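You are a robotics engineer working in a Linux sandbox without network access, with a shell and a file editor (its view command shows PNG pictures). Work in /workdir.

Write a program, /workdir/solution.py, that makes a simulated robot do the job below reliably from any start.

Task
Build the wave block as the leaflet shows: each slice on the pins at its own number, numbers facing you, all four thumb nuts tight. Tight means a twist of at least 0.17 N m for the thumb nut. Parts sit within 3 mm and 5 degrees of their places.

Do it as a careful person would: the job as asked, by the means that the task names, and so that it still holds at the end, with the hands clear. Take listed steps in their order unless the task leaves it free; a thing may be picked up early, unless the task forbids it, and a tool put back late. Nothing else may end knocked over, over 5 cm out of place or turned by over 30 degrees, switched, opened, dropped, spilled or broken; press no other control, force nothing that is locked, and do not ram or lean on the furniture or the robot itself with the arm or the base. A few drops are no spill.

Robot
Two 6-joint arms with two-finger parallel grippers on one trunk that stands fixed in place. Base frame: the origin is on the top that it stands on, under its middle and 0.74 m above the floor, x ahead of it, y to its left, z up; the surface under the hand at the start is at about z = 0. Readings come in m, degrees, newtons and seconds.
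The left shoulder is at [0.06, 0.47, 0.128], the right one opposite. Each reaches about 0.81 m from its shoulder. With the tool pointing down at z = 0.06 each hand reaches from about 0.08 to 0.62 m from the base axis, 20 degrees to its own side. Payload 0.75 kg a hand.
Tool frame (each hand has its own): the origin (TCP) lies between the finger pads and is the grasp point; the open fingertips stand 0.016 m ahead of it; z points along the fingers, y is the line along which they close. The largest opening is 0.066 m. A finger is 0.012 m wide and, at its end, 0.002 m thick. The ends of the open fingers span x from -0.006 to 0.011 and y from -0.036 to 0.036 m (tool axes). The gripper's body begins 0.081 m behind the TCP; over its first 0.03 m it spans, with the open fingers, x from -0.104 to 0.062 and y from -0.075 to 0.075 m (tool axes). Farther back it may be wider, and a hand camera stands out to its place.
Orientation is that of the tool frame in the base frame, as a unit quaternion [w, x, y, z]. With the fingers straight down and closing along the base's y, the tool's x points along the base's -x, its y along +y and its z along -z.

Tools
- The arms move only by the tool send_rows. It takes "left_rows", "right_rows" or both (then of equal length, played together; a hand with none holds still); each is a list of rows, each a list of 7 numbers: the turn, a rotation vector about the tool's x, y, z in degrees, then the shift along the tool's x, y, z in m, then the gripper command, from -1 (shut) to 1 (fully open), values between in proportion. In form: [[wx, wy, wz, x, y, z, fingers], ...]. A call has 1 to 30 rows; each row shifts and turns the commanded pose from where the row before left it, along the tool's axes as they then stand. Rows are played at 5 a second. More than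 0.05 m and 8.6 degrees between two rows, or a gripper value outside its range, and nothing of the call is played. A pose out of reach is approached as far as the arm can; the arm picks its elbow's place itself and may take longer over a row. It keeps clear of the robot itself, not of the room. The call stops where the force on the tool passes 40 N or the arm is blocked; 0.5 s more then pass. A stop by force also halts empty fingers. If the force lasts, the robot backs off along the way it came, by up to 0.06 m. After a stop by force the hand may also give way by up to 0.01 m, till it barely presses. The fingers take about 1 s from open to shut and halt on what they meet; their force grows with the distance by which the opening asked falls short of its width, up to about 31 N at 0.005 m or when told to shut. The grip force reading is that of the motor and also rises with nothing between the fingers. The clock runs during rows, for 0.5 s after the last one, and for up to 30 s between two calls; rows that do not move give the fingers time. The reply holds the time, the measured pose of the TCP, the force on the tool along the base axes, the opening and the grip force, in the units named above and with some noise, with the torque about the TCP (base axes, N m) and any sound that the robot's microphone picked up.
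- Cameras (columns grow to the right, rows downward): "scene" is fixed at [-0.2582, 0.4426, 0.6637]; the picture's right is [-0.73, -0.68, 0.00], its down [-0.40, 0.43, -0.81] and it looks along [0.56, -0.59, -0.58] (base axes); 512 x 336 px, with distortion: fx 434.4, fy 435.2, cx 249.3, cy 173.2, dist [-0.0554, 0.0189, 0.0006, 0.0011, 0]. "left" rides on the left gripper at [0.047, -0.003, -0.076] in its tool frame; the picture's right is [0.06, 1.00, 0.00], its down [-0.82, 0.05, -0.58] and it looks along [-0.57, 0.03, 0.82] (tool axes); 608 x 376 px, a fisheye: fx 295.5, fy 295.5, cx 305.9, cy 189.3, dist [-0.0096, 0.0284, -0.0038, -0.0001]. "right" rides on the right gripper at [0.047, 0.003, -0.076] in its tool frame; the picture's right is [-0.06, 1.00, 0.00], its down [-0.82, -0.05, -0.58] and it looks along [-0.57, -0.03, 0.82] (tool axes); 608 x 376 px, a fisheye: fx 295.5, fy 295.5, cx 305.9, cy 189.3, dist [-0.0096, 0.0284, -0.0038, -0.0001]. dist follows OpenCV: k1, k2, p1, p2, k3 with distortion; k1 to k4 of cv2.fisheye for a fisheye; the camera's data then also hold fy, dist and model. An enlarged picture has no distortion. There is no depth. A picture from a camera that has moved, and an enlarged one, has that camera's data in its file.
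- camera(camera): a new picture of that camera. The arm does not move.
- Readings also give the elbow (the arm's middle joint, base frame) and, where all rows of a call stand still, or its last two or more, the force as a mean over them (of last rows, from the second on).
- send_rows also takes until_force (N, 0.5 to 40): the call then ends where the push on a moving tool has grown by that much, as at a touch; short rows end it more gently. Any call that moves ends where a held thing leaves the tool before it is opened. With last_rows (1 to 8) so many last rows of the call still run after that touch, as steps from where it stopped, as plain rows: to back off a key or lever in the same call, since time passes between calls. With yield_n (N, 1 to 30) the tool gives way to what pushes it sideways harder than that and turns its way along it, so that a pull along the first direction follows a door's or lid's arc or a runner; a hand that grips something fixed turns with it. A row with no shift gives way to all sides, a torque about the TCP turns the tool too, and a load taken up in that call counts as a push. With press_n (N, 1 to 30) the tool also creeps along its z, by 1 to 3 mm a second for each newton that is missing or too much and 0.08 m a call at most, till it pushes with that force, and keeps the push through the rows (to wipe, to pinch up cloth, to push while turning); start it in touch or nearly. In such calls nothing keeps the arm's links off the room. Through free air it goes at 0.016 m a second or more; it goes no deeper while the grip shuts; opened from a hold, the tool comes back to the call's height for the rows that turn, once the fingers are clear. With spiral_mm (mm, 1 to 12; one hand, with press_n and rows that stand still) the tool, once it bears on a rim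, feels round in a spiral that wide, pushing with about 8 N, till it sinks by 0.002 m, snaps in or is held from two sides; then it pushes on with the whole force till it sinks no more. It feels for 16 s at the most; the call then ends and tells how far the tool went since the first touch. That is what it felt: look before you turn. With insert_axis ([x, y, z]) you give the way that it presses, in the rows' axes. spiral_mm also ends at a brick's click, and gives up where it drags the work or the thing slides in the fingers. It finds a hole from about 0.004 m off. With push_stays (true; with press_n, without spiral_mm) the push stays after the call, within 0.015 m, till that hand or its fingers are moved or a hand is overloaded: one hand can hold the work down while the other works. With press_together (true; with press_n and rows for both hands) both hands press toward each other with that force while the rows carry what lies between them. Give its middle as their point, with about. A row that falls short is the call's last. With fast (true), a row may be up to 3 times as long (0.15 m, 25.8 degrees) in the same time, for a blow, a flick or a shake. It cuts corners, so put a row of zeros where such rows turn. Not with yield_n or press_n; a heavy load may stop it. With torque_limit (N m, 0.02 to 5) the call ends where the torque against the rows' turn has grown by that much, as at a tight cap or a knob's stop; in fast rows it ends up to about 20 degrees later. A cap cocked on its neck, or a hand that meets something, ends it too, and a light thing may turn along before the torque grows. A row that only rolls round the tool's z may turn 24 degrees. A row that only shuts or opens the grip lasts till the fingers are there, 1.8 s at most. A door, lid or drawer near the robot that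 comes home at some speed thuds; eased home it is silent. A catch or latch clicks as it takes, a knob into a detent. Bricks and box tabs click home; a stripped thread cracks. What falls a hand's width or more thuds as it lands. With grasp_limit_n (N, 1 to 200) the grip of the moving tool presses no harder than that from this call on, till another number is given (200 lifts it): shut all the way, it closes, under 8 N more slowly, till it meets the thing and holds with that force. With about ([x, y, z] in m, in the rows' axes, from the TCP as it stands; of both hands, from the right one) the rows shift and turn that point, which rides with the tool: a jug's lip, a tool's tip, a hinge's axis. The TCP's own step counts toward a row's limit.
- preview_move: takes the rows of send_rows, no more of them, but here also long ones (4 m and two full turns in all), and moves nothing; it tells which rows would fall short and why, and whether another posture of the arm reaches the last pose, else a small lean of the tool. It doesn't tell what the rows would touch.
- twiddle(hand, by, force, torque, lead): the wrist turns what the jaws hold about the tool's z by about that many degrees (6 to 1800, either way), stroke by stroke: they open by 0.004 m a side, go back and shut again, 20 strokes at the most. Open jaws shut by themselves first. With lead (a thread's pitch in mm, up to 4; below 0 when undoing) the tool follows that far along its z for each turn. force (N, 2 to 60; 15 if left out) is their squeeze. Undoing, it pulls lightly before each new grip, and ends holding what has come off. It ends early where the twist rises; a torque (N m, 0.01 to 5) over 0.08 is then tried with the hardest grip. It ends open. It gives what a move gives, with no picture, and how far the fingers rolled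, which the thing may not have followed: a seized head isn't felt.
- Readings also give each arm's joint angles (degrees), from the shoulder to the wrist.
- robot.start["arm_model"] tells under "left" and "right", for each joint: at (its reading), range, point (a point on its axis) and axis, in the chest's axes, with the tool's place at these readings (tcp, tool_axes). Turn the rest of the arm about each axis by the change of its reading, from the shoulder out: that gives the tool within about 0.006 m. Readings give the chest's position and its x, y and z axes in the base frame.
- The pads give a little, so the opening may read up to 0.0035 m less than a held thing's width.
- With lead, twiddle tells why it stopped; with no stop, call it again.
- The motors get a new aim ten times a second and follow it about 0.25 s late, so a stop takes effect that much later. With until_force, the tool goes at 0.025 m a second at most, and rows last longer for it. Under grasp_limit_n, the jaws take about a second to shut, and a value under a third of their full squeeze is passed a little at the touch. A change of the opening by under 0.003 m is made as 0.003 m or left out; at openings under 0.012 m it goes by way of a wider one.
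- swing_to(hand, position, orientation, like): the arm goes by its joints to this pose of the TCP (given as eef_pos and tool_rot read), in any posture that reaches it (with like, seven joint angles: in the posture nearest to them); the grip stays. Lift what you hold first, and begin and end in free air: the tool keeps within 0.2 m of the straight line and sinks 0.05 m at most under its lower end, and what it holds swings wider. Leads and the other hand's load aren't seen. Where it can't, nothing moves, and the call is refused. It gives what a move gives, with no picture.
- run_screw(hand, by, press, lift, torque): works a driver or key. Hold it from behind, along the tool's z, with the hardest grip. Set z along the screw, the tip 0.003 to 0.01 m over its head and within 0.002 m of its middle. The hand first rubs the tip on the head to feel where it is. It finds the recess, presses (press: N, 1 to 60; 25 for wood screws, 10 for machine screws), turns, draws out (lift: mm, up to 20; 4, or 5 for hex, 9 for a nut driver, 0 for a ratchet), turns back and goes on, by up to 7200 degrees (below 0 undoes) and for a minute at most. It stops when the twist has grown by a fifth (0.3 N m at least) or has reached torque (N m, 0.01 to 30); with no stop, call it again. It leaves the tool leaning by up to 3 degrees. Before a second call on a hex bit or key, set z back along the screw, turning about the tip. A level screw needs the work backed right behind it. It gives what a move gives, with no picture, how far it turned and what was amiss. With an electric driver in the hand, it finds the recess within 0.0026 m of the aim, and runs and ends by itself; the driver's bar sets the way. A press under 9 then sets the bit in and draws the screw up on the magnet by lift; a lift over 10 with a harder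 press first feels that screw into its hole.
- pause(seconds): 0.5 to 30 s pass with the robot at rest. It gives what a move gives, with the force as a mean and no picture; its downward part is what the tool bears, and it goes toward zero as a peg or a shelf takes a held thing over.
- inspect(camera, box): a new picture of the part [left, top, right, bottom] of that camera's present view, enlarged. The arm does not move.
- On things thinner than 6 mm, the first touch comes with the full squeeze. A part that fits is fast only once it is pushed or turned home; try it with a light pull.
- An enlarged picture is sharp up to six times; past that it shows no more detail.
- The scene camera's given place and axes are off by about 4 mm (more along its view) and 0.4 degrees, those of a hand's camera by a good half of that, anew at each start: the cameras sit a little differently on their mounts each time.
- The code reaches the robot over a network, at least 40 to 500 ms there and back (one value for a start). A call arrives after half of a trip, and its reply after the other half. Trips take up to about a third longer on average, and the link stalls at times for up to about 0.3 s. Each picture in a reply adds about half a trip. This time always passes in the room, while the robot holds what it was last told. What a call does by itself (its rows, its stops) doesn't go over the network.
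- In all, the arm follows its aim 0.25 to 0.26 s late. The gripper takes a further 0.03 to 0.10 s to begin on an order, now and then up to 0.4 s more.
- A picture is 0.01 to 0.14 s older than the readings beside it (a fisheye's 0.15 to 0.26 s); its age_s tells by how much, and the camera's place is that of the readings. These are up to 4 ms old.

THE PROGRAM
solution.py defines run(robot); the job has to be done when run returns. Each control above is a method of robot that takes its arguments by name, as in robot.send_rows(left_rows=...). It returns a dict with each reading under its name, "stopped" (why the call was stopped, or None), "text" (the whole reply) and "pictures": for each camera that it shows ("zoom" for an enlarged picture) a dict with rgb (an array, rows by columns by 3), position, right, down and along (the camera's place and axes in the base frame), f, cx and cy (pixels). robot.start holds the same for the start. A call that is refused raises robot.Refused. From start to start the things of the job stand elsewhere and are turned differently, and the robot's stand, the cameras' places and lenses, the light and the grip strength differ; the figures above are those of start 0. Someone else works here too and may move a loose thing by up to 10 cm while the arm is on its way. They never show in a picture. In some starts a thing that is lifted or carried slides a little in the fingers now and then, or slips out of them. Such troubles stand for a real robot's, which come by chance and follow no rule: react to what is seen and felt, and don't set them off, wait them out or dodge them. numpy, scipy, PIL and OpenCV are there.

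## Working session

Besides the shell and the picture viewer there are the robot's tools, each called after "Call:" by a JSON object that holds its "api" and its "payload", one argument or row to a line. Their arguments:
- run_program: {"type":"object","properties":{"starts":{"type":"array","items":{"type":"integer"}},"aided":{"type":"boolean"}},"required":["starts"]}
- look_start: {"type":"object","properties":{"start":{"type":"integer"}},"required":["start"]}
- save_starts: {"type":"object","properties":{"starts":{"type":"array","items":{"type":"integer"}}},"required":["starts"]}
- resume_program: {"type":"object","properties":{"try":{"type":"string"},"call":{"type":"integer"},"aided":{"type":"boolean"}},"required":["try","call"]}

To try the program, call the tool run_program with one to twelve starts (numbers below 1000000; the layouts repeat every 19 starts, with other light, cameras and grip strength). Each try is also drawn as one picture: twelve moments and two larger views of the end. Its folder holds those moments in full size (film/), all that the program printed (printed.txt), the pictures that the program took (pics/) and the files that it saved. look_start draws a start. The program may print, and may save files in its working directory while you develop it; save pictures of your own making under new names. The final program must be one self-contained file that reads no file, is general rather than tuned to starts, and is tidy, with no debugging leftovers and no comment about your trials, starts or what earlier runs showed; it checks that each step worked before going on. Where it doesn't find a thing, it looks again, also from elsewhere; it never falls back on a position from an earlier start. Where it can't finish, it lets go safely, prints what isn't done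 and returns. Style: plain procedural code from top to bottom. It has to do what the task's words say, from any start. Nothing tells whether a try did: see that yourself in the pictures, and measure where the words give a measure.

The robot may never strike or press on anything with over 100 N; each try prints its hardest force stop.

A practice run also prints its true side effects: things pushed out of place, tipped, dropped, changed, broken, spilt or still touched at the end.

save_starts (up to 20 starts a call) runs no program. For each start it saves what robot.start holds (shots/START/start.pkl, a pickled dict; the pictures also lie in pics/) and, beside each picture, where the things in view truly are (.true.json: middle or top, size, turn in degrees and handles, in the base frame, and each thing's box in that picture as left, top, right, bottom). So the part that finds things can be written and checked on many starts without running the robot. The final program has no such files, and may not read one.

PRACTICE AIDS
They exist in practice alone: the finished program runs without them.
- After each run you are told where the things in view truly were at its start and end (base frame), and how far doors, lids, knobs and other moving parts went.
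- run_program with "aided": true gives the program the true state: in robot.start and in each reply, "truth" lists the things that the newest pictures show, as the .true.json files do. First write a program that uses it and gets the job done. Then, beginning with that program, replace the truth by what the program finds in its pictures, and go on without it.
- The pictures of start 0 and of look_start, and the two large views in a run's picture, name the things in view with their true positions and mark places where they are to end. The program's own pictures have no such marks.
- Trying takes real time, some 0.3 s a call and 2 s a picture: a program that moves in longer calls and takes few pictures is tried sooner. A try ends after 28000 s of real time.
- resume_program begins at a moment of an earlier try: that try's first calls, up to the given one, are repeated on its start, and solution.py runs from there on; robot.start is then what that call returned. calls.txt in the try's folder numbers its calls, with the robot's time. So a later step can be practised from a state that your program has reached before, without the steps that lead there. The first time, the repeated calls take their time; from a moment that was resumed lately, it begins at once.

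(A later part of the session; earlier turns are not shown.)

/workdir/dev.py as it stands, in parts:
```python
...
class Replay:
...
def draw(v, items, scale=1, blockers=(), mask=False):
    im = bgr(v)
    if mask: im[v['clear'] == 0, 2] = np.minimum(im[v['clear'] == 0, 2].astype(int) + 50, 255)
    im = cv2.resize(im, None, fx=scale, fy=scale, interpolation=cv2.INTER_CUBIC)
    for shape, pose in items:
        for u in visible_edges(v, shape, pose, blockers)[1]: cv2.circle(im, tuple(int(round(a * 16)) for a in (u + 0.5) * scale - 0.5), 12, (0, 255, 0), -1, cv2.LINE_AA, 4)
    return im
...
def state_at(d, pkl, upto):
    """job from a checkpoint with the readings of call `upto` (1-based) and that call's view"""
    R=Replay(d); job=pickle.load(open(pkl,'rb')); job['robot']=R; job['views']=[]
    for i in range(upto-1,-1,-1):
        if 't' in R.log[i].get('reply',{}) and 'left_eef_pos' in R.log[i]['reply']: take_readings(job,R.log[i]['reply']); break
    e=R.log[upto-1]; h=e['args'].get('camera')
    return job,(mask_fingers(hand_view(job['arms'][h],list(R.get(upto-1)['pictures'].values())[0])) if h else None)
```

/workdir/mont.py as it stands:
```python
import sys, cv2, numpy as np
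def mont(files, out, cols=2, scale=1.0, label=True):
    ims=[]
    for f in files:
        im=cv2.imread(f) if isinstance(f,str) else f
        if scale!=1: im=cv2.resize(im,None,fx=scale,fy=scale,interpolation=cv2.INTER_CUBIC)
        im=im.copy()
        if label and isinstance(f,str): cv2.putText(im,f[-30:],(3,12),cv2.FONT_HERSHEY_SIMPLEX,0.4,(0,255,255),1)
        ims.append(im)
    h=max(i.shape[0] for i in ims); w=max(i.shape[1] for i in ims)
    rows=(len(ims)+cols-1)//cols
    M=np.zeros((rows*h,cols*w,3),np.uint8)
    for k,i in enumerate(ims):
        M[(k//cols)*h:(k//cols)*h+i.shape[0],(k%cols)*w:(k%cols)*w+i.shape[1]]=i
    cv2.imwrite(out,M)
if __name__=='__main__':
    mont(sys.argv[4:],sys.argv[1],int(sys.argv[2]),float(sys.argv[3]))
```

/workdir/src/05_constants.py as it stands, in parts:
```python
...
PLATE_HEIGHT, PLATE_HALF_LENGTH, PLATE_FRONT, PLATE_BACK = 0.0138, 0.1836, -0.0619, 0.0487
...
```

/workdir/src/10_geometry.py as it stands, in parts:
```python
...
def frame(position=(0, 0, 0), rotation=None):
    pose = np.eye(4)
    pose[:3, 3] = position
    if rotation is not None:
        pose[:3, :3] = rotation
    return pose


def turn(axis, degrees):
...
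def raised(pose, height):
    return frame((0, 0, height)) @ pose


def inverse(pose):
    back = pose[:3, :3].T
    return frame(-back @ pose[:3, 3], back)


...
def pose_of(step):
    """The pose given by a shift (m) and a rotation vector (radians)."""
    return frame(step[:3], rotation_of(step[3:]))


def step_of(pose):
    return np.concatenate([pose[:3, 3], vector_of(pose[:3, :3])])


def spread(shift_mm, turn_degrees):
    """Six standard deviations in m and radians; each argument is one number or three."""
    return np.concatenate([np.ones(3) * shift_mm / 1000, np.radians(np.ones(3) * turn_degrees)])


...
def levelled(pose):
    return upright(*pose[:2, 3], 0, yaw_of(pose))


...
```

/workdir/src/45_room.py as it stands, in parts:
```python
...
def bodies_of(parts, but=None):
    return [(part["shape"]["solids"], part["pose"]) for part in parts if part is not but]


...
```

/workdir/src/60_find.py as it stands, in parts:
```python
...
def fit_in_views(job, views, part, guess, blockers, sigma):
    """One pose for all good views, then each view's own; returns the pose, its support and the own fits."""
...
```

View /workdir/runs/037_start213/film.png

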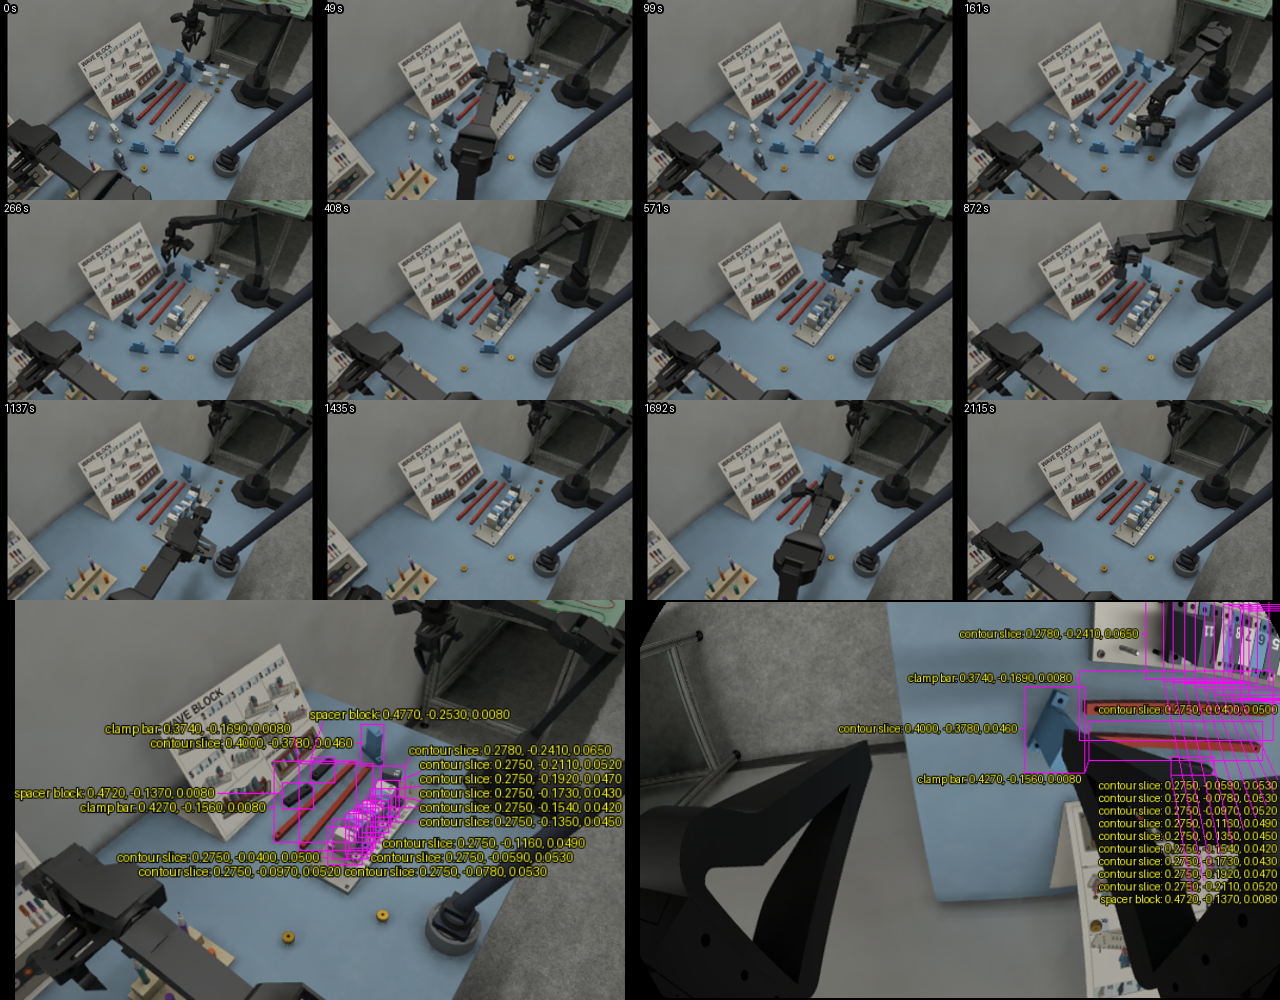

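```bash
cd /workdir && ls runs/037_start213/pics | head -60 | tr '\n' ' '; cat dev.py | head -60; sed -n 150,300p src/60_find.py
```

```text
327_right.json 327_right.png 329_right.json 329_right.png 332_right.json 332_right.png 339_right.json 339_right.png 344_right.json 344_right.png 347_right.json 347_right.png 349_right.json 349_right.png 351_right.json 351_right.png 354_right.json 354_right.png 356_right.json 356_right.png 359_left.json 359_left.png 362_left.json 362_left.png 368_left.json 368_left.png 375_right.json 375_right.png 378_right.json 378_right.png 383_right.json 383_right.png 390_right.json 390_right.png 392_right.json 392_right.png 394_right.json 394_right.png 396_right.json 396_right.png 398_right.json 398_right.png 401_right.json 401_right.png 403_right.json 403_right.png 405_right.json 405_right.png 407_right.json 407_right.png 411_left.json 411_left.png 413_left.json 413_left.png 415_left.json 415_left.png 418_left.json 418_left.png 422_right.json 422_right.png # exec this: loads src + replay robot
import sys, glob, pickle, json, time, build
from mont import mont
for _f in sorted(glob.glob('/workdir/src/*.py')): exec(compile(open(_f).read(), _f, 'exec'))
if 'run' not in globals(): run = None
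ECHO = True
exec(open('/workdir/devlog.py').read())
np.set_printoptions(precision=2, suppress=True, linewidth=200)
class End(BaseException): pass
class Replay:
    class Refused(Exception): pass
    def __init__(s, d, upto=None):
        L = pickle.load(open(d + '/log.pkl', 'rb')); s.log = L['log'][:upto]; s.start = L['start']; s.i = 0; s.d = d
        files = sorted(glob.glob(d + '/pics/*.png'), key=lambda f: int(f.split('/')[-1].split('_')[0]))
        for c, p in s.start['pictures'].items():
            g = [f for f in files if f.endswith('_%s.png' % c)]
            if g: p['rgb'] = cv2.imread(g[0])[..., ::-1]
        files = [f for f in files if '/000_' not in f]; n = sum(len(e['reply']['pictures']) for e in L['log'] if 'reply' in e); files = files[len(files) - n:]; k = 0
        for e in L['log']:
            if 'reply' in e and e['reply']['pictures']: e['file'] = files[k]; k += 1
    def get(s, i):
        e = s.log[i]; r = dict(e['reply']); r['pictures'] = {c: dict(p, rgb=cv2.imread(e['file'])[..., ::-1]) for c, p in r['pictures'].items()}; return r
    def __getattr__(s, name):
        def f(**k):
            if s.i >= len(s.log): raise End('end of log')
            e = s.log[s.i]
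            if e['call'] != name: raise End('diverged at %d: %s vs logged %s' % (s.i, name, e['call']))
            s.i += 1; _LOG.append(0)
            if 'refused' in e: raise s.Refused(e['refused'])
            return s.get(s.i - 1)
        return f
def bgr(v): return np.ascontiguousarray(v['image'].clip(0, 255).astype(np.uint8)[..., ::-1])
def draw(v, items, scale=1, blockers=(), mask=False):
    im = bgr(v)
    if mask: im[v['clear'] == 0, 2] = np.minimum(im[v['clear'] == 0, 2].astype(int) + 50, 255)
    im = cv2.resize(im, None, fx=scale, fy=scale, interpolation=cv2.INTER_CUBIC)
    for shape, pose in items:
        for u in visible_edges(v, shape, pose, blockers)[1]: cv2.circle(im, tuple(int(round(a * 16)) for a in (u + 0.5) * scale - 0.5), 12, (0, 255, 0), -1, cv2.LINE_AA, 4)
    return im
def truth_of(s):
    """true slice poses by number, spacers, bars for layout s"""
    out={}
    for f in glob.glob(f'/workdir/shots/{s%19}/pics/*.true.json'):
        for t in json.load(open(f))['things']: out[(t['name'],*t['centre'])]=t
    return list(out.values())
def true_slices(s):
    T=[t for t in json.load(open(glob.glob(f'/workdir/shots/{s%19}/pics/*scene*.true.json')[0]))['things'] if t['name']=='contour slice']
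    return {i+1:upright(*t['centre'][:2],0,t['yaw']) for i,t in enumerate(T)} if len(T)==12 else None

def state_at(d, pkl, upto):
    """job from a checkpoint with the readings of call `upto` (1-based) and that call's view"""
    R=Replay(d); job=pickle.load(open(pkl,'rb')); job['robot']=R; job['views']=[]
    for i in range(upto-1,-1,-1):
        if 't' in R.log[i].get('reply',{}) and 'left_eef_pos' in R.log[i]['reply']: take_readings(job,R.log[i]['reply']); break
    e=R.log[upto-1]; h=e['args'].get('camera')
    return job,(mask_fingers(hand_view(job['arms'][h],list(R.get(upto-1)['pictures'].values())[0])) if h else None)
    return scores


def new_part(job, kind, pose, number=None, lie=0):
    """A thing at a pose; lie tells in which of its kind's ways it lies, 0 for upright."""
    return {"kind": kind, "number": number, "shape": job["shapes"][number or kind], "pose": pose, "lie": lie,
            "rest": pose, "place": None, "bound for": None, "doubtful": False, "misread": False}


def laid_part(job, kind, lie, spot):
    """A part as it would lie on a spot of the table."""
    return new_part(job, kind, spot @ rest_of(job["shapes"][kind], LIES[kind][lie][0]), lie=lie)


def next_lie(part):
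    return LIES[part["kind"]][part["lie"]][1]


def at_rest(part):
    return lying_like(part["pose"], part["rest"])


def forget(job, part):
    job["parts"] = [other for other in job["parts"] if other is not part]


def overlap(first, second, depth):
    """Whether two parts would run into each other by more than this depth."""
    for one, other in ((first, second), (second, first)):
        corners = np.vstack([solid["corners"] for solid in one["shape"]["solids"]])
        inner = corners.mean(0) + np.linspace(0, 0.9, 10)[:, None, None] * (corners - corners.mean(0))
        points = carry(inverse(other["pose"]) @ one["pose"], inner.reshape(-1, 3))
        for solid in other["shape"]["solids"]:
            if np.any((points @ solid["planes"][:, :3].T + solid["planes"][:, 3]).max(1) < -depth):
                return True
    return False


def candidates_in(job, views, area, fallen):
    """What may lie in an area (x0, x1, y0, y1), the likeliest first: kind, spot and ways to lie there (lie, yaw)."""
    grid = level_grid(*area, 0, MAP_CELL).astype(np.float32)
    free, red, brass, seen = gather(job, views, grid + np.float32([0, 0, 0.009]))
    low, high = (1 - free) * (seen > 0.5), 1 - gather(job, views, grid + np.float32([0, 0, 0.04]))[0]
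    yaws = np.arange(0, 180, 7.5)
    standing = [(low, 0.5, SLICE_HALF_THICKNESS, SLICE_HALF_FOOT, 0),
                (high, 0.5, SLICE_HALF_THICKNESS, SLICE_HALF_BODY, 0)]
    flat = [(low, 0.5, SLICE_HALF_FOOT, FOOT_HEIGHT / 2, -0.021), (low, 0.7, SLICE_HALF_BODY, 0.02, 0.007)]
    spacer = [(low * (1 - red), 1.0, SPACER_HALF_WIDTH, SPACER_HALF_LENGTH, 0),
              (high, -0.4, SLICE_HALF_THICKNESS, SLICE_HALF_BODY, 0)]
    stacks = [("slice", standing, yaws, [(0, 0)]),
              ("spacer", spacer, yaws, [(0, 0), (2, 90)]),
              ("bar", [(red, 1.0, BAR_HALF_WIDTH, BAR_HALF_LENGTH, 0)], np.arange(0, 180, 2.0), [(0, 0)]),
              ("nut", [(brass, 1.0, 0.85 * NUT_RADIUS, 0.85 * NUT_RADIUS, 0)], [0.0],
               [(0, 0), (2, 0)] + [(lie, yaw) for lie in (1, 3) for yaw in range(0, 360, 20)])]
    stacks += [("slice", flat, np.arange(0, 360, 7.5), [(1, 0)])] if fallen else []
    found = [(score, kind, spot, ways if fallen else ways[:1]) for kind, layers, turns, ways in stacks
             for score, spot in likely_places(grid, layers, turns, 0.3, 2 * KIT[kind] + 8)]
    return [candidate[1:] for candidate in sorted(found, key=lambda candidate: -candidate[0])]


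def examine(job, views, part, others):
    """The part as fitted near its pose, with its number and the support that the views give it."""
    blockers, sigma = bodies_of(others), level_spread(part["pose"], 5, 5)
    part["pose"], support, fits = fit_in_views(job, views, part, part["pose"], blockers, sigma)
    if part["kind"] == "slice" and not part["lie"] and support > 0.4:
        scores = np.sort([number_scores(job, view, pose, blockers) for view, pose in fits], axis=0)
        scores = 0.8 * scores[-1] + 0.2 * scores[-2:].mean(0)
        index, flip = np.unravel_index(np.argmax(scores), scores.shape)
        part.update(number=int(index) + 1, shape=job["shapes"][index + 1])
        part["pose"] = part["pose"] @ upright(0, 0, 0, 180 * flip)
        support = min(support, scores.max())
    return dict(part, support=0.0 if part["lie"] and len(fits) < 2 else support)


def lacking(parts, kind):
    return KIT[kind] - sum(part["kind"] == kind for part in parts)


def search(job, views, area, known, fallen):
    """The parts that these views show in an area, besides the known ones; with fallen, also such as aren't upright."""
    found, candidates = [], candidates_in(job, views, area, fallen)
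    jogs = [(x, y, yaw) for x in (0, 0.005, -0.005) for y in (0, 0.007, -0.007) for yaw in (0, 10, -10)]
    jogs = [upright(x, y, 0, yaw) for x, y, yaw in sorted(jogs, key=np.count_nonzero)]
    for tries, least, most in ((jogs[:1], 0.72, np.inf), (jogs[:7], 0.6, np.inf), (jogs[7:], 0.6, 3)):
        for kind, spot, ways in candidates:
            others = known + found + job["fixtures"]
            if kind == "nut" and distances(spot[:3, 3], bodies_of(job["fixtures"][:1])) < 0.002:
                spot = raised(spot, PLATE_HEIGHT)
            guesses = [laid_part(job, kind, lie, spot @ jog @ upright(0, 0, 0, yaw))
                       for jog in (tries if lacking(others, kind) else ()) for lie, yaw in ways]
            if not guesses or not most or any(overlap(guesses[0], other, 0.005) for other in others):
                continue
            most -= 1
            part = max((examine(job, views, guess, others) for guess in guesses), key=lambda part: part["support"])
            taken = part["number"] and any(other["number"] == part["number"] for other in others)
            if part["support"] > least and not taken and not any(overlap(part, other, 0.002) for other in others):
                found.append(part)
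    return found


def find_leaflet(job, views):
    """The leaflet behind the plate as a fixture, or None."""
    grid = level_grid(0.3, 0.8, -0.6, 0.3, 0.002, MAP_CELL).astype(np.float32)
    occupied = cv2.morphologyEx(1 - gather(job, views, grid)[0], cv2.MORPH_CLOSE, np.ones((3, 3), np.uint8))
    layers = [(occupied, 0.5, LEAFLET_HALF_WIDTH, depth, depth) for depth in (0.02, 0.05)]
    shape, best = job["shapes"]["leaflet"], (0.35, None)
    for _, guess in likely_places(grid, layers, np.arange(-120, -59, 2.0), 0.3, 1):
        fit = fit_pose(views, shape, guess, spread((8, 8, 0.5), (1, 0.2, 2)), (), (8, 6, 4, 3))
        note('  leaflet', guess[:2,3], fit['pose'][:2,3], yaw_of(fit['pose']), fit['support'])
        if fit["support"] > best[0]:
            best = fit["support"], new_part(job, "leaflet", upright(*fit["pose"][:2, 3], 0, yaw_of(fit["pose"])))
    return best[1]


def masked(job, views, bodies):
    """The views with these bodies struck out of them."""
    views = [dict(view, colours=colour_maps(job, view).copy(), clear=view["clear"].copy()) for view in views]
    for view in views:
        for solids, pose in bodies:
            paint(view, solids[:4], pose, view["clear"], 0, 3)
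        view["colours"][view["clear"] == 0] = 0
    return views


def map_clutter(job, views):
    """Heights of whatever else stands on the table, as far as the views tell them."""
    grid = level_grid(*WORK_AREA, 0, CLUTTER_CELL).astype(np.float32)
    views = masked(job, views, bodies_of(resting(job)) + job["room"][1:])
    free, _, _, seen = gather(job, views, grid + np.float32([0, 0, 0.012]))
    standing = cv2.morphologyEx(np.uint8((free < 0.3) & (seen > 0.5)), cv2.MORPH_OPEN, np.ones((3, 3), np.uint8)) > 0
    job["standing"] = standing * np.float32(0.025)
    for height in np.arange(0.025, 0.16, 0.015):
        standing &= gather(job, views, grid + np.float32([0, 0, height]))[0] < 0.5
        job["standing"][standing] = height + 0.015
    # What no view sees past, at any height, all the way to the map's side, is the floor beside the table.
    _, patches = cv2.connectedComponents(np.uint8(job["standing"] > 0))
    for patch in set(patches[:, [0, -1]].ravel()) - {0}:
        if standing[patches == patch].mean() > 0.8:
            job["standing"][(patches == patch) & (grid[..., 0] < 0.62)] = 0
    clear_clutter(job, [])


def clear_clutter(job, views):
    """Strike from the clutter what is a known thing after all, and where these views show the bare table."""
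    grid = level_grid(*WORK_AREA, 0.008, CLUTTER_CELL).astype(np.float32)
    cells = np.nonzero(job["standing"])
    if len(cells[0]):
        known = distances(grid[cells], bodies_of(resting(job)) + job["room"], 0.03) < 0.022
        job["standing"][cells] *= ~known & (gather(job, views, grid[cells])[0] < 0.5)
    job["standing"] *= cv2.morphologyEx(np.uint8(job["standing"] > 0), cv2.MORPH_OPEN, np.ones((3, 3), np.uint8))
    job["clutter"] = cv2.dilate(job["standing"], cv2.getStructuringElement(cv2.MORPH_ELLIPSE, (5, 5)))
```

```bash
cd /workdir && python3 -c "
import cv2,numpy as np
ims=[cv2.imread('runs/037_start213/pics/%s_right.png'%n) for n in (383,390,392,394,396,398)]
cv2.imwrite('v.png',np.vstack([np.hstack(ims[i:i+2]) for i in (0,2,4)]))"; sed -n 60,149p src/60_find.py; cat src/30_fit.py
```

```text
def likely_places(grid, layers, yaws, least, most=30):
    """The best places of a stack of blocks; a layer is (map, weight, half_x, half_y, shift along y)."""
    scores = []
    for yaw in yaws:
        score = 0
        for occupied, weight, half_x, half_y, shift in layers:
            match = cv2.filter2D(occupied, -1, block_pattern(half_x, half_y, yaw), borderType=cv2.BORDER_REPLICATE)
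            cells = np.round(turn("z", yaw)[:2, 1] * -shift / MAP_CELL).astype(int)
            score = score + weight * np.roll(match, cells, (0, 1))
        scores.append(score)
    best, which = np.max(scores, axis=0), np.argmax(scores, axis=0)
    peaks = np.argwhere((best >= cv2.dilate(best, np.ones((7, 7), np.uint8))) & (best > least))
    places = [(best[x, y], upright(*grid[x, y, :2], 0, yaws[which[x, y]])) for x, y in peaks]
    return sorted(places, key=lambda place: -place[0])[:most]


def best_views(views, shape, pose, blockers, count):
    """The views that show most of a thing at this pose, and largest."""
    points = carry(pose, shape["points"][::4])
    rated = []
    for view in views:
        eye = view["pose"][:3, 3]
        seen = sample(view["clear"], pixels_of(view, points), True) > 0
        if seen.mean() > 0.3:
            share = np.mean(seen & ~hidden(points, eye, blockers))
            sight = eye - pose[:3, 3]
            rated.append((share ** 2 * view["lens"]["f"] * sight[2] / (sight @ sight), share, view))
    return [view for _, share, view in sorted(rated, key=lambda rate: -rate[0])[:count] if share > 0.3]


def slid_to_ends(job, views, part, pose, blockers):
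    """A bar's long edges fit anywhere along it, so its pose is slid to where the views show the red to end."""
    if part["kind"] != "bar":
        return pose
    ys, shifts = np.arange(-0.32, 0.32, 0.002), np.arange(-0.15, 0.151, 0.002)
    line, wrong, reds = carry(pose, ys[:, None] * [0, 1, 0] + [0, 0, FOOT_HEIGHT / 2]), 200 * np.abs(shifts), 0
    for view in views:
        eye, pixels = view["pose"][:3, 3], pixels_of(view, line)
        sights = np.abs((line - eye) @ pose[:3, :3])
        seen = (sample(view["clear"], pixels, True) > 0) & ~hidden(line, eye, blockers)
        red = sample(colour_maps(job, view)[..., 1], pixels) > 127
        covered = np.abs(ys - shifts[:, None]) < BAR_HALF_LENGTH + BAR_HALF_WIDTH * sights[:, 1] / sights[:, ::2].max(1)
        wrong = wrong + (covered != red) @ (seen * (0.5 + 0.5 * red) / np.sum(sights ** 2, axis=1))
        reds += np.sum(seen & red)
    return pose @ frame((0, shifts[wrong.argmin()] * (reds > 15), 0))


def fit_in_views(job, views, part, guess, blockers, sigma):
    """One pose for all good views, then each view's own; returns the pose, its support and the own fits."""
    shape = part["shape"]
    views = best_views(views, shape, guess, blockers, 4)
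    if not views:
        return guess, 0.0, []
    guess = slid_to_ends(job, views, part, guess, blockers)
    pose = fit_pose(views, shape, guess, sigma, blockers, (6, 4, 3, 2))["pose"]
    fits = [(view, fit_pose([view], shape, pose, spread(1.2, 0.5), blockers, (2.5, 1.5))) for view in views]
    supports = sorted(fit["support"] * min(1.0, fit["count"] / 25) for _, fit in fits)
    return pose, float(np.mean(supports[-2:])), [(view, fit["pose"]) for view, fit in fits]


def number_pattern(number):
    """The print on a slice's top, in cells of 1 mm over x and y, without the outermost millimetre."""
    canvas = np.zeros((176, 72), np.float32)
    text = str(number)
    size = 1.0 if len(text) == 1 else 0.76
    for index, figure in enumerate(text):
        middle = (9 + 7.4 * (index - (len(text) - 1) / 2), 9)
        strokes = [np.int32(np.round((np.array(stroke) * size + middle) * 4 - 0.5)) for stroke in FIGURES[figure]]
        cv2.polylines(canvas, strokes, False, 1.0, round(8 * size))
    pattern = cv2.GaussianBlur(cv2.resize(canvas, (18, 44), interpolation=cv2.INTER_AREA), (0, 0), 0.6).T[1:-1, 1:-1]
    return pattern if number % 3 == 2 else -pattern


def number_scores(job, view, pose, blockers):
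    """How well the top of a slice at this pose matches each number, as it stands and turned round."""
    scores = np.zeros((12, 2))
    grid = level_grid(-0.0075, 0.008, -0.0205, 0.021, 0, 0.001)
    for number in range(1, 13):
        grid[..., 2] = np.interp(grid[..., 0] / SLICE_HALF_THICKNESS, (-1, 1), WAVE[number - 1:number + 1])
        pattern = number_pattern(number)
        for flip in (0, 1):
            points = carry(pose @ upright(0, 0, 0, 180 * flip), grid)
            pixels = pixels_of(view, points)
            seen = sample(view["clear"], pixels, True) > 0
            if seen[:, :18].mean() < 0.7 or hidden(points[8, 4:14:3], view["pose"][:3, 3], blockers).any():
                continue
            tones = tones_of(sample(view["image"], pixels)[seen]) - job["arms"][view["hand"]]["table tone"]
            match = np.corrcoef(tones[:, 2] + 1e-6 * pattern[seen], pattern[seen])[0, 1]
            scores[number - 1, flip] = match - 2 * max(abs(np.median(tones[:, 0]) - SLICE_WARMTH[number % 3]) - 0.06, 0)
# ---------------------------------------------------------------- fitting shapes to pictures

def make_view(picture, pose):
    lens = {key: picture[key] for key in ("f", "fy", "cx", "cy", "dist", "model") if key in picture}
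    image = cv2.GaussianBlur(np.asarray(picture["rgb"], np.float32), (0, 0), 0.7)
    rows, columns = np.indices(image.shape[:2])
    clear = np.zeros(image.shape[:2], np.uint8)
    clear[3:-3, 3:-3] = 1
    if lens.get("model") == "fisheye":
        clear[np.hypot(columns - lens["cx"], rows - lens["cy"]) > 1.08 * lens["f"]] = 0
    return {"lens": lens, "image": image, "clear": clear, "pose": pose}


def visible_edges(view, shape, pose, blockers):
    """The shape's edge points that the view can see: own-frame points, pixels and pixel normals."""
    eye = view["pose"][:3, 3]
    points, tangents = outline_points(shape, carry(inverse(pose), eye))
    placed = carry(pose, points)
    pixels = pixels_of(view, placed)
    keep = sample(view["clear"], pixels, True) > 0
    keep[keep] = ~hidden(placed[keep], eye, [(shape["solids"], pose)], -0.00015)
    keep[keep] = ~hidden(placed[keep], eye, blockers, -0.00015)
    points, pixels = points[keep], pixels[keep]
    along = pixels_of(view, carry(pose, points + tangents[keep] * 1e-4)) - pixels
    span = np.linalg.norm(along, axis=1) * np.linalg.norm(placed[keep] - eye, axis=1) / view["lens"]["f"]
    keep = span > 0.15e-4
    return points[keep], pixels[keep], unit(along[keep]) @ np.array([[0.0, 1.0], [-1.0, 0.0]])


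def edge_profiles(view, pixels, normals, reach):
    """Offsets along the normals and the contrast of an edge at each of them."""
    offsets = np.arange(-math.ceil(reach * 2) - 2, math.ceil(reach * 2) + 3) * 0.5
    line = pixels[:, None] + offsets[:, None] * normals[:, None]
    aside = (normals @ np.array([[0.0, 1.0], [-1.0, 0.0]]))[:, None]
    colours = sum(sample(view["image"], line + shift * aside) for shift in (-0.8, 0.8)) / 2
    change = np.linalg.norm(colours[:, 2:] - colours[:, :-2], axis=2)
    return offsets[1:-1], change, colours[:, 1:-1].mean(2)


def find_edges(view, pixels, normals, reach):
    """For each pixel, the offset to the likeliest edge within reach, and how clear it is (0 to 1)."""
    offsets, change, brightness = edge_profiles(view, pixels, normals, reach)
    inner = change[:, 1:-1]
    peak = (inner >= change[:, :-2]) & (inner > change[:, 2:])
    clarity = np.clip((inner - 1.5) / (0.07 * brightness[:, 1:-1] + 2.5), 0, None)
    clarity = peak * clarity / (1 + clarity)
    best = np.argmax(clarity ** 2 * np.exp(-(offsets[1:-1] / reach) ** 2), axis=1)
    index = np.arange(len(pixels))
    before, top, after = change[index, best], change[index, best + 1], change[index, best + 2]
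    fine = np.clip((after - before) / (2 * (2 * top - before - after) + 1e-9), -0.5, 0.5)
    return offsets[best + 1] + 0.5 * fine, clarity[index, best]


def edge_slopes(view, points, normals, pose):
    """How the edge points move along their normals for a small step of the pose in its own frame."""
    placed = carry(pose, points)
    pixels = pixels_of(view, placed)
    slopes = np.stack([np.sum((pixels_of(view, placed + 1e-5 * pose[:3, axis]) - pixels) * normals, 1)
                       for axis in range(3)], 1) / 1e-5
    return np.hstack([slopes, np.cross(points, slopes)])


def fit_pose(views, shape, guess, sigma, blockers=(), reaches=(6, 4, 2.5, 1.5, 1.5), start=None):
    """Fit a shape's edges to the views, with sigma as the doubt about the guess in its own frame.

    Returns the pose, the share of edge points that met an edge, their count and the fit's weight.
    """
    pose = guess if start is None else start
    weight, support, count = np.zeros((6, 6)), 0.0, 0
    for reach in reaches:
        slopes, offsets, clarity = [], [], []
        for view in views:
            points, pixels, normals = visible_edges(view, shape, pose, blockers)
            scale = view["lens"]["f"] / 300
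            offset, clear = find_edges(view, pixels, normals, reach * scale ** 0.8)
            slopes.append(edge_slopes(view, points, normals, pose) / scale ** 0.5)
            offsets.append(offset / scale ** 0.5)
            clarity.append(clear)
        slopes, offsets, clarity = np.vstack(slopes), np.concatenate(offsets), np.concatenate(clarity)
        count = len(offsets)
        if count < 8:
            return {"pose": pose, "support": 0.0, "count": count, "weight": np.zeros((6, 6))}
        drift, step = step_of(inverse(guess) @ pose), np.zeros(6)
        for width in np.array([0.8, 0.5, 0.35, 0.3]) * reach:
            trust = clarity ** 2 / (1 + ((offsets - slopes @ step) / width) ** 2) ** 2 / (0.35 * reach) ** 2
            weight = slopes.T @ (slopes * trust[:, None])
            step = np.linalg.solve(weight + np.diag(sigma ** -2.0), slopes.T @ (trust * offsets) - drift / sigma ** 2)
        pose = pose @ pose_of(step)
        support = float(np.mean(np.minimum(clarity * 2, 1) * np.exp(-((offsets - slopes @ step) / 0.9) ** 2)))
    return {"pose": pose, "support": support, "count": count, "weight": weight}


def fit_nearby(view, shape, guess, sigma, blockers, reaches):
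    """Fit a shape to one view; if that goes badly, also from guesses a little aside, as an arm can be that far off."""
    best = fit_pose([view], shape, guess, sigma, blockers, reaches)
    for angle in range(0, 360, 60):
        if best["support"] < 0.52:
            fit = fit_pose([view], shape, frame(0.005 * turn("z", angle)[:, 0]) @ guess, sigma, blockers, reaches)
            best = fit if fit["support"] > best["support"] + 0.06 else best
    return best
```

View /workdir/v.png

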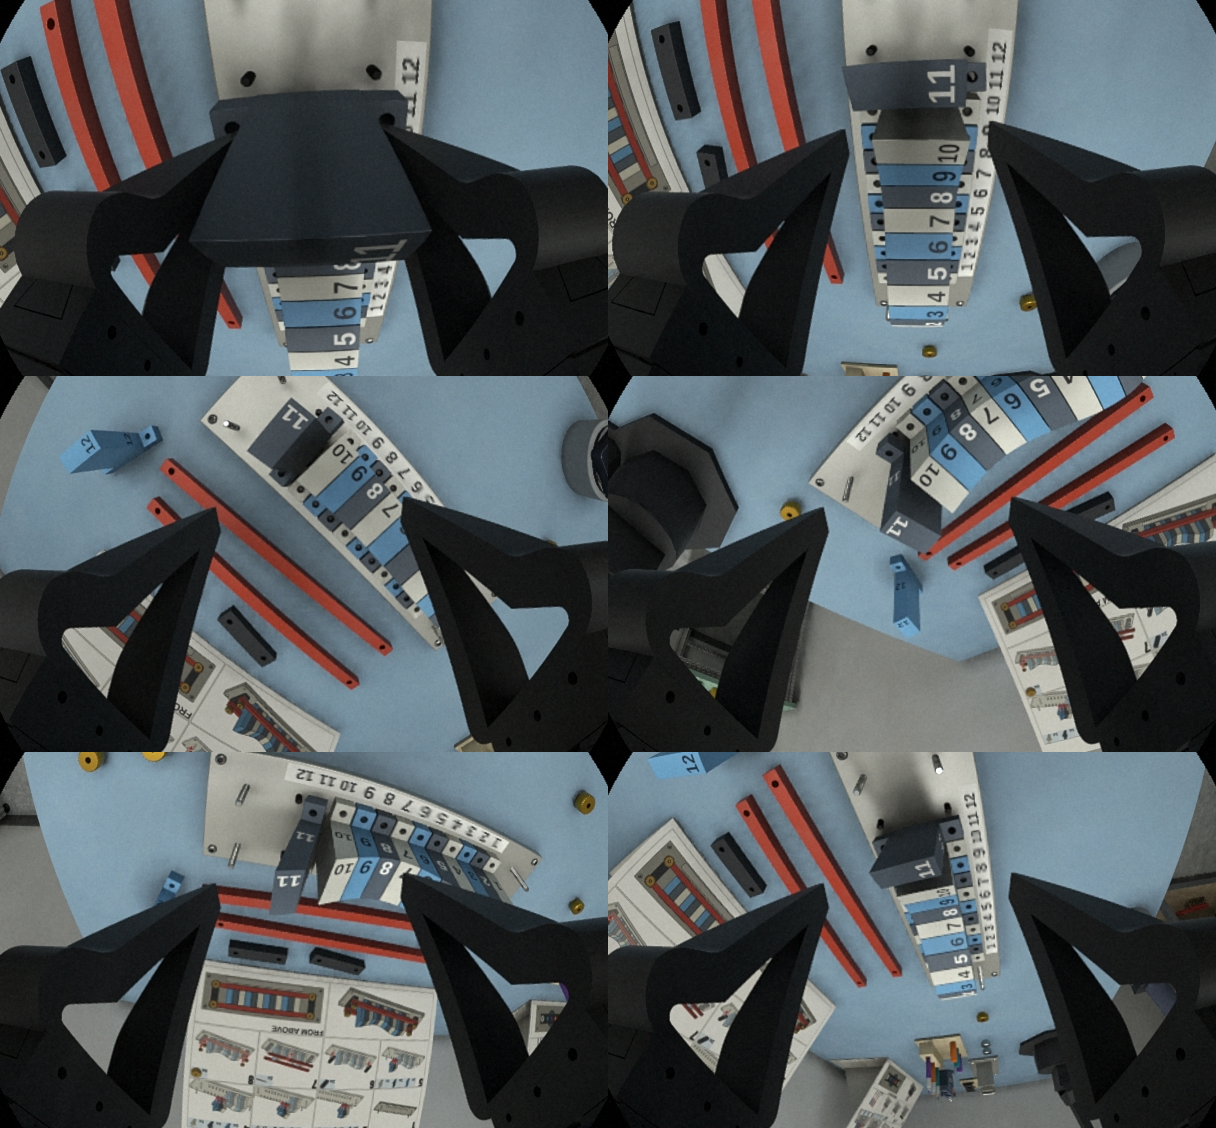

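```bash
cd /workdir && cat > t70.py <<'EOF'
exec(open('dev.py').read())
d='runs/037_start213'; R=Replay(d)
calls=[i+1 for i,e in enumerate(R.log[:68]) if e['call']=='camera'][-4:]; print(calls)
views=[state_at(d,d+'/job_slice9_27.pkl',c)[1] for c in calls]
job,_=state_at(d,d+'/job_slice9_27.pkl',calls[-1])
part=[p for p in job['parts'] if p['number']==11][0]
import inspect
print([ (k,p['place'][:3,3]) for k,p in enumerate(job['parts']) if p['place'] is not None][-1])
place=[p for p in job['parts'] if p['number']==10][0]['place']@frame((0.019,0,0))
part['pose']=job['plate']@place
blockers, skin = bodies_of(job["parts"] + job["fixtures"], part), part["shape"]["skin"]
tilts = np.degrees(np.array([0, -0.006, 0.006, -0.012, 0.012]) / np.abs(skin[:, 1]).max())
t=time.time()
for x in (0,0.007,-0.007,0.014,-0.014):
  fits=[]
  for height in np.arange(PLATE_HEIGHT, 0.056, 0.007):
    for tilt in tilts:
        g=raised(levelled(part["pose"]), height) @ frame((x,0,0),turn("x", tilt))
        f=fit_in_views(job, views, part, g, blockers, spread(4, 4)); fits.append((f[1],height,tilt,f[0]))
  fits.sort(key=lambda f:-f[0])
  for f in fits[:3]: print(x,np.round(f[:3],3),step_of(inverse(job['plate']@place)@f[3])/spread(1,1))
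  print(time.time()-t)
EOF
python3 t70.py
```

```text
[61, 63, 65, 67]
(18, array([-0.07,  0.  ,  0.01]))
0 [ 0.44  0.01 -8.81] [-1.27 -1.35 -0.03 -8.41  0.16  0.48]
0 [0.44 0.01 0.  ] [-0.72  0.97 -1.52  1.64 -0.73 -0.41]
0 [0.43 0.02 0.  ] [-1.04  0.5   4.66  0.64 -0.16 -0.37]
3.973928213119507
0.007 [0.43 0.02 0.  ] [ 7.59  1.55  9.59  1.28 -0.53 -2.76]
0.007 [0.42 0.03 0.  ] [ 7.45  1.39 10.88  1.58  0.88 -2.5 ]
0.007 [ 0.4   0.02 -8.81] [ 7.77 -1.03  7.79 -7.73 -0.88 -1.07]
8.253892421722412
-0.007 [0.39 0.02 0.  ] [-9.08 -0.28  7.92  0.14  2.92  0.27]
-0.007 [0.38 0.03 0.  ] [-6.25 -0.1  13.51  0.37 -0.99  0.59]
-0.007 [0.37 0.01 0.  ] [-6.75 -0.17  1.84  0.15 -1.53  0.21]
12.618755102157593
0.014 [ 0.39  0.04 -8.81] [14.06 -0.47 28.59 -7.63  0.12 -0.15]
0.014 [ 0.37  0.05 -8.81] [14.5   0.83 36.39 -6.97 -0.4   0.27]
0.014 [ 0.36  0.02 -8.81] [12.61 -0.41  7.31 -9.13  3.55  0.16]
17.003557443618774
-0.014 [0.47 0.02 0.  ] [-15.52  -0.18   6.05   0.1    0.74  -0.93]
-0.014 [0.45 0.01 0.  ] [-12.62  -0.35  -1.12  -0.27  -2.53   0.11]
-0.014 [0.43 0.06 0.  ] [-13.77   1.43  40.67   2.23  -0.54   0.06]
21.324860095977783
```

```bash
cd /workdir && cat >> t70.py <<'EOF'
EOF
python3 - <<'EOF'
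src=open('t70.py').read().split('t=time.time()')[0]
exec(src)
rng=np.random.default_rng(0); fits=[]
for i in range(250):
    g=part['pose']@pose_of(spread(1,1)*np.array([rng.uniform(3,14),rng.uniform(-4,4),rng.uniform(2,13),rng.uniform(-12,12),rng.uniform(-8,8),rng.uniform(-8,8)]))
    f=fit_in_views(job, views, part, g, blockers, spread(4, 4)); fits.append((f[1],f[0]))
fits.sort(key=lambda f:-f[0])
for f in fits[:12]: print(round(f[0],2),step_of(inverse(job['plate']@place)@f[1])/spread(1,1))
ims=[draw(v,[(part['shape'],fits[0][1])],1,blockers) for v in views]
cv2.imwrite('v.png',np.vstack([np.hstack(ims[:2]),np.hstack(ims[2:])]))
EOF
```

```text
[61, 63, 65, 67]
(18, array([-0.07,  0.  ,  0.01]))
0.81 [ 1.74 -0.18  9.11 -4.74 11.64  3.09]
0.81 [ 1.86 -0.16  9.08 -4.73 11.52  3.04]
0.81 [ 1.83 -0.18  9.23 -4.72 11.43  3.15]
0.71 [ 1.79 -0.88  8.74 -7.69 11.6   3.56]
0.61 [ 1.65  0.77  8.73  1.83 11.72  2.61]
0.61 [ 2.55  0.    8.75 -4.08  8.29  3.13]
0.58 [ 4.9  -0.3   9.14 -4.94  8.51 -1.13]
0.58 [ 5.03 -0.38  9.23 -5.04  8.35 -1.  ]
0.57 [ 4.89 -0.31  8.16 -5.38  9.62 -2.04]
0.55 [ 5.86  0.87 10.12  1.03 -5.03  2.72]
0.55 [ 5.79 -0.47  9.24 -5.13  7.89 -1.97]
0.54 [ 5.36  1.8  11.58  4.78 -4.71  3.14]
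```

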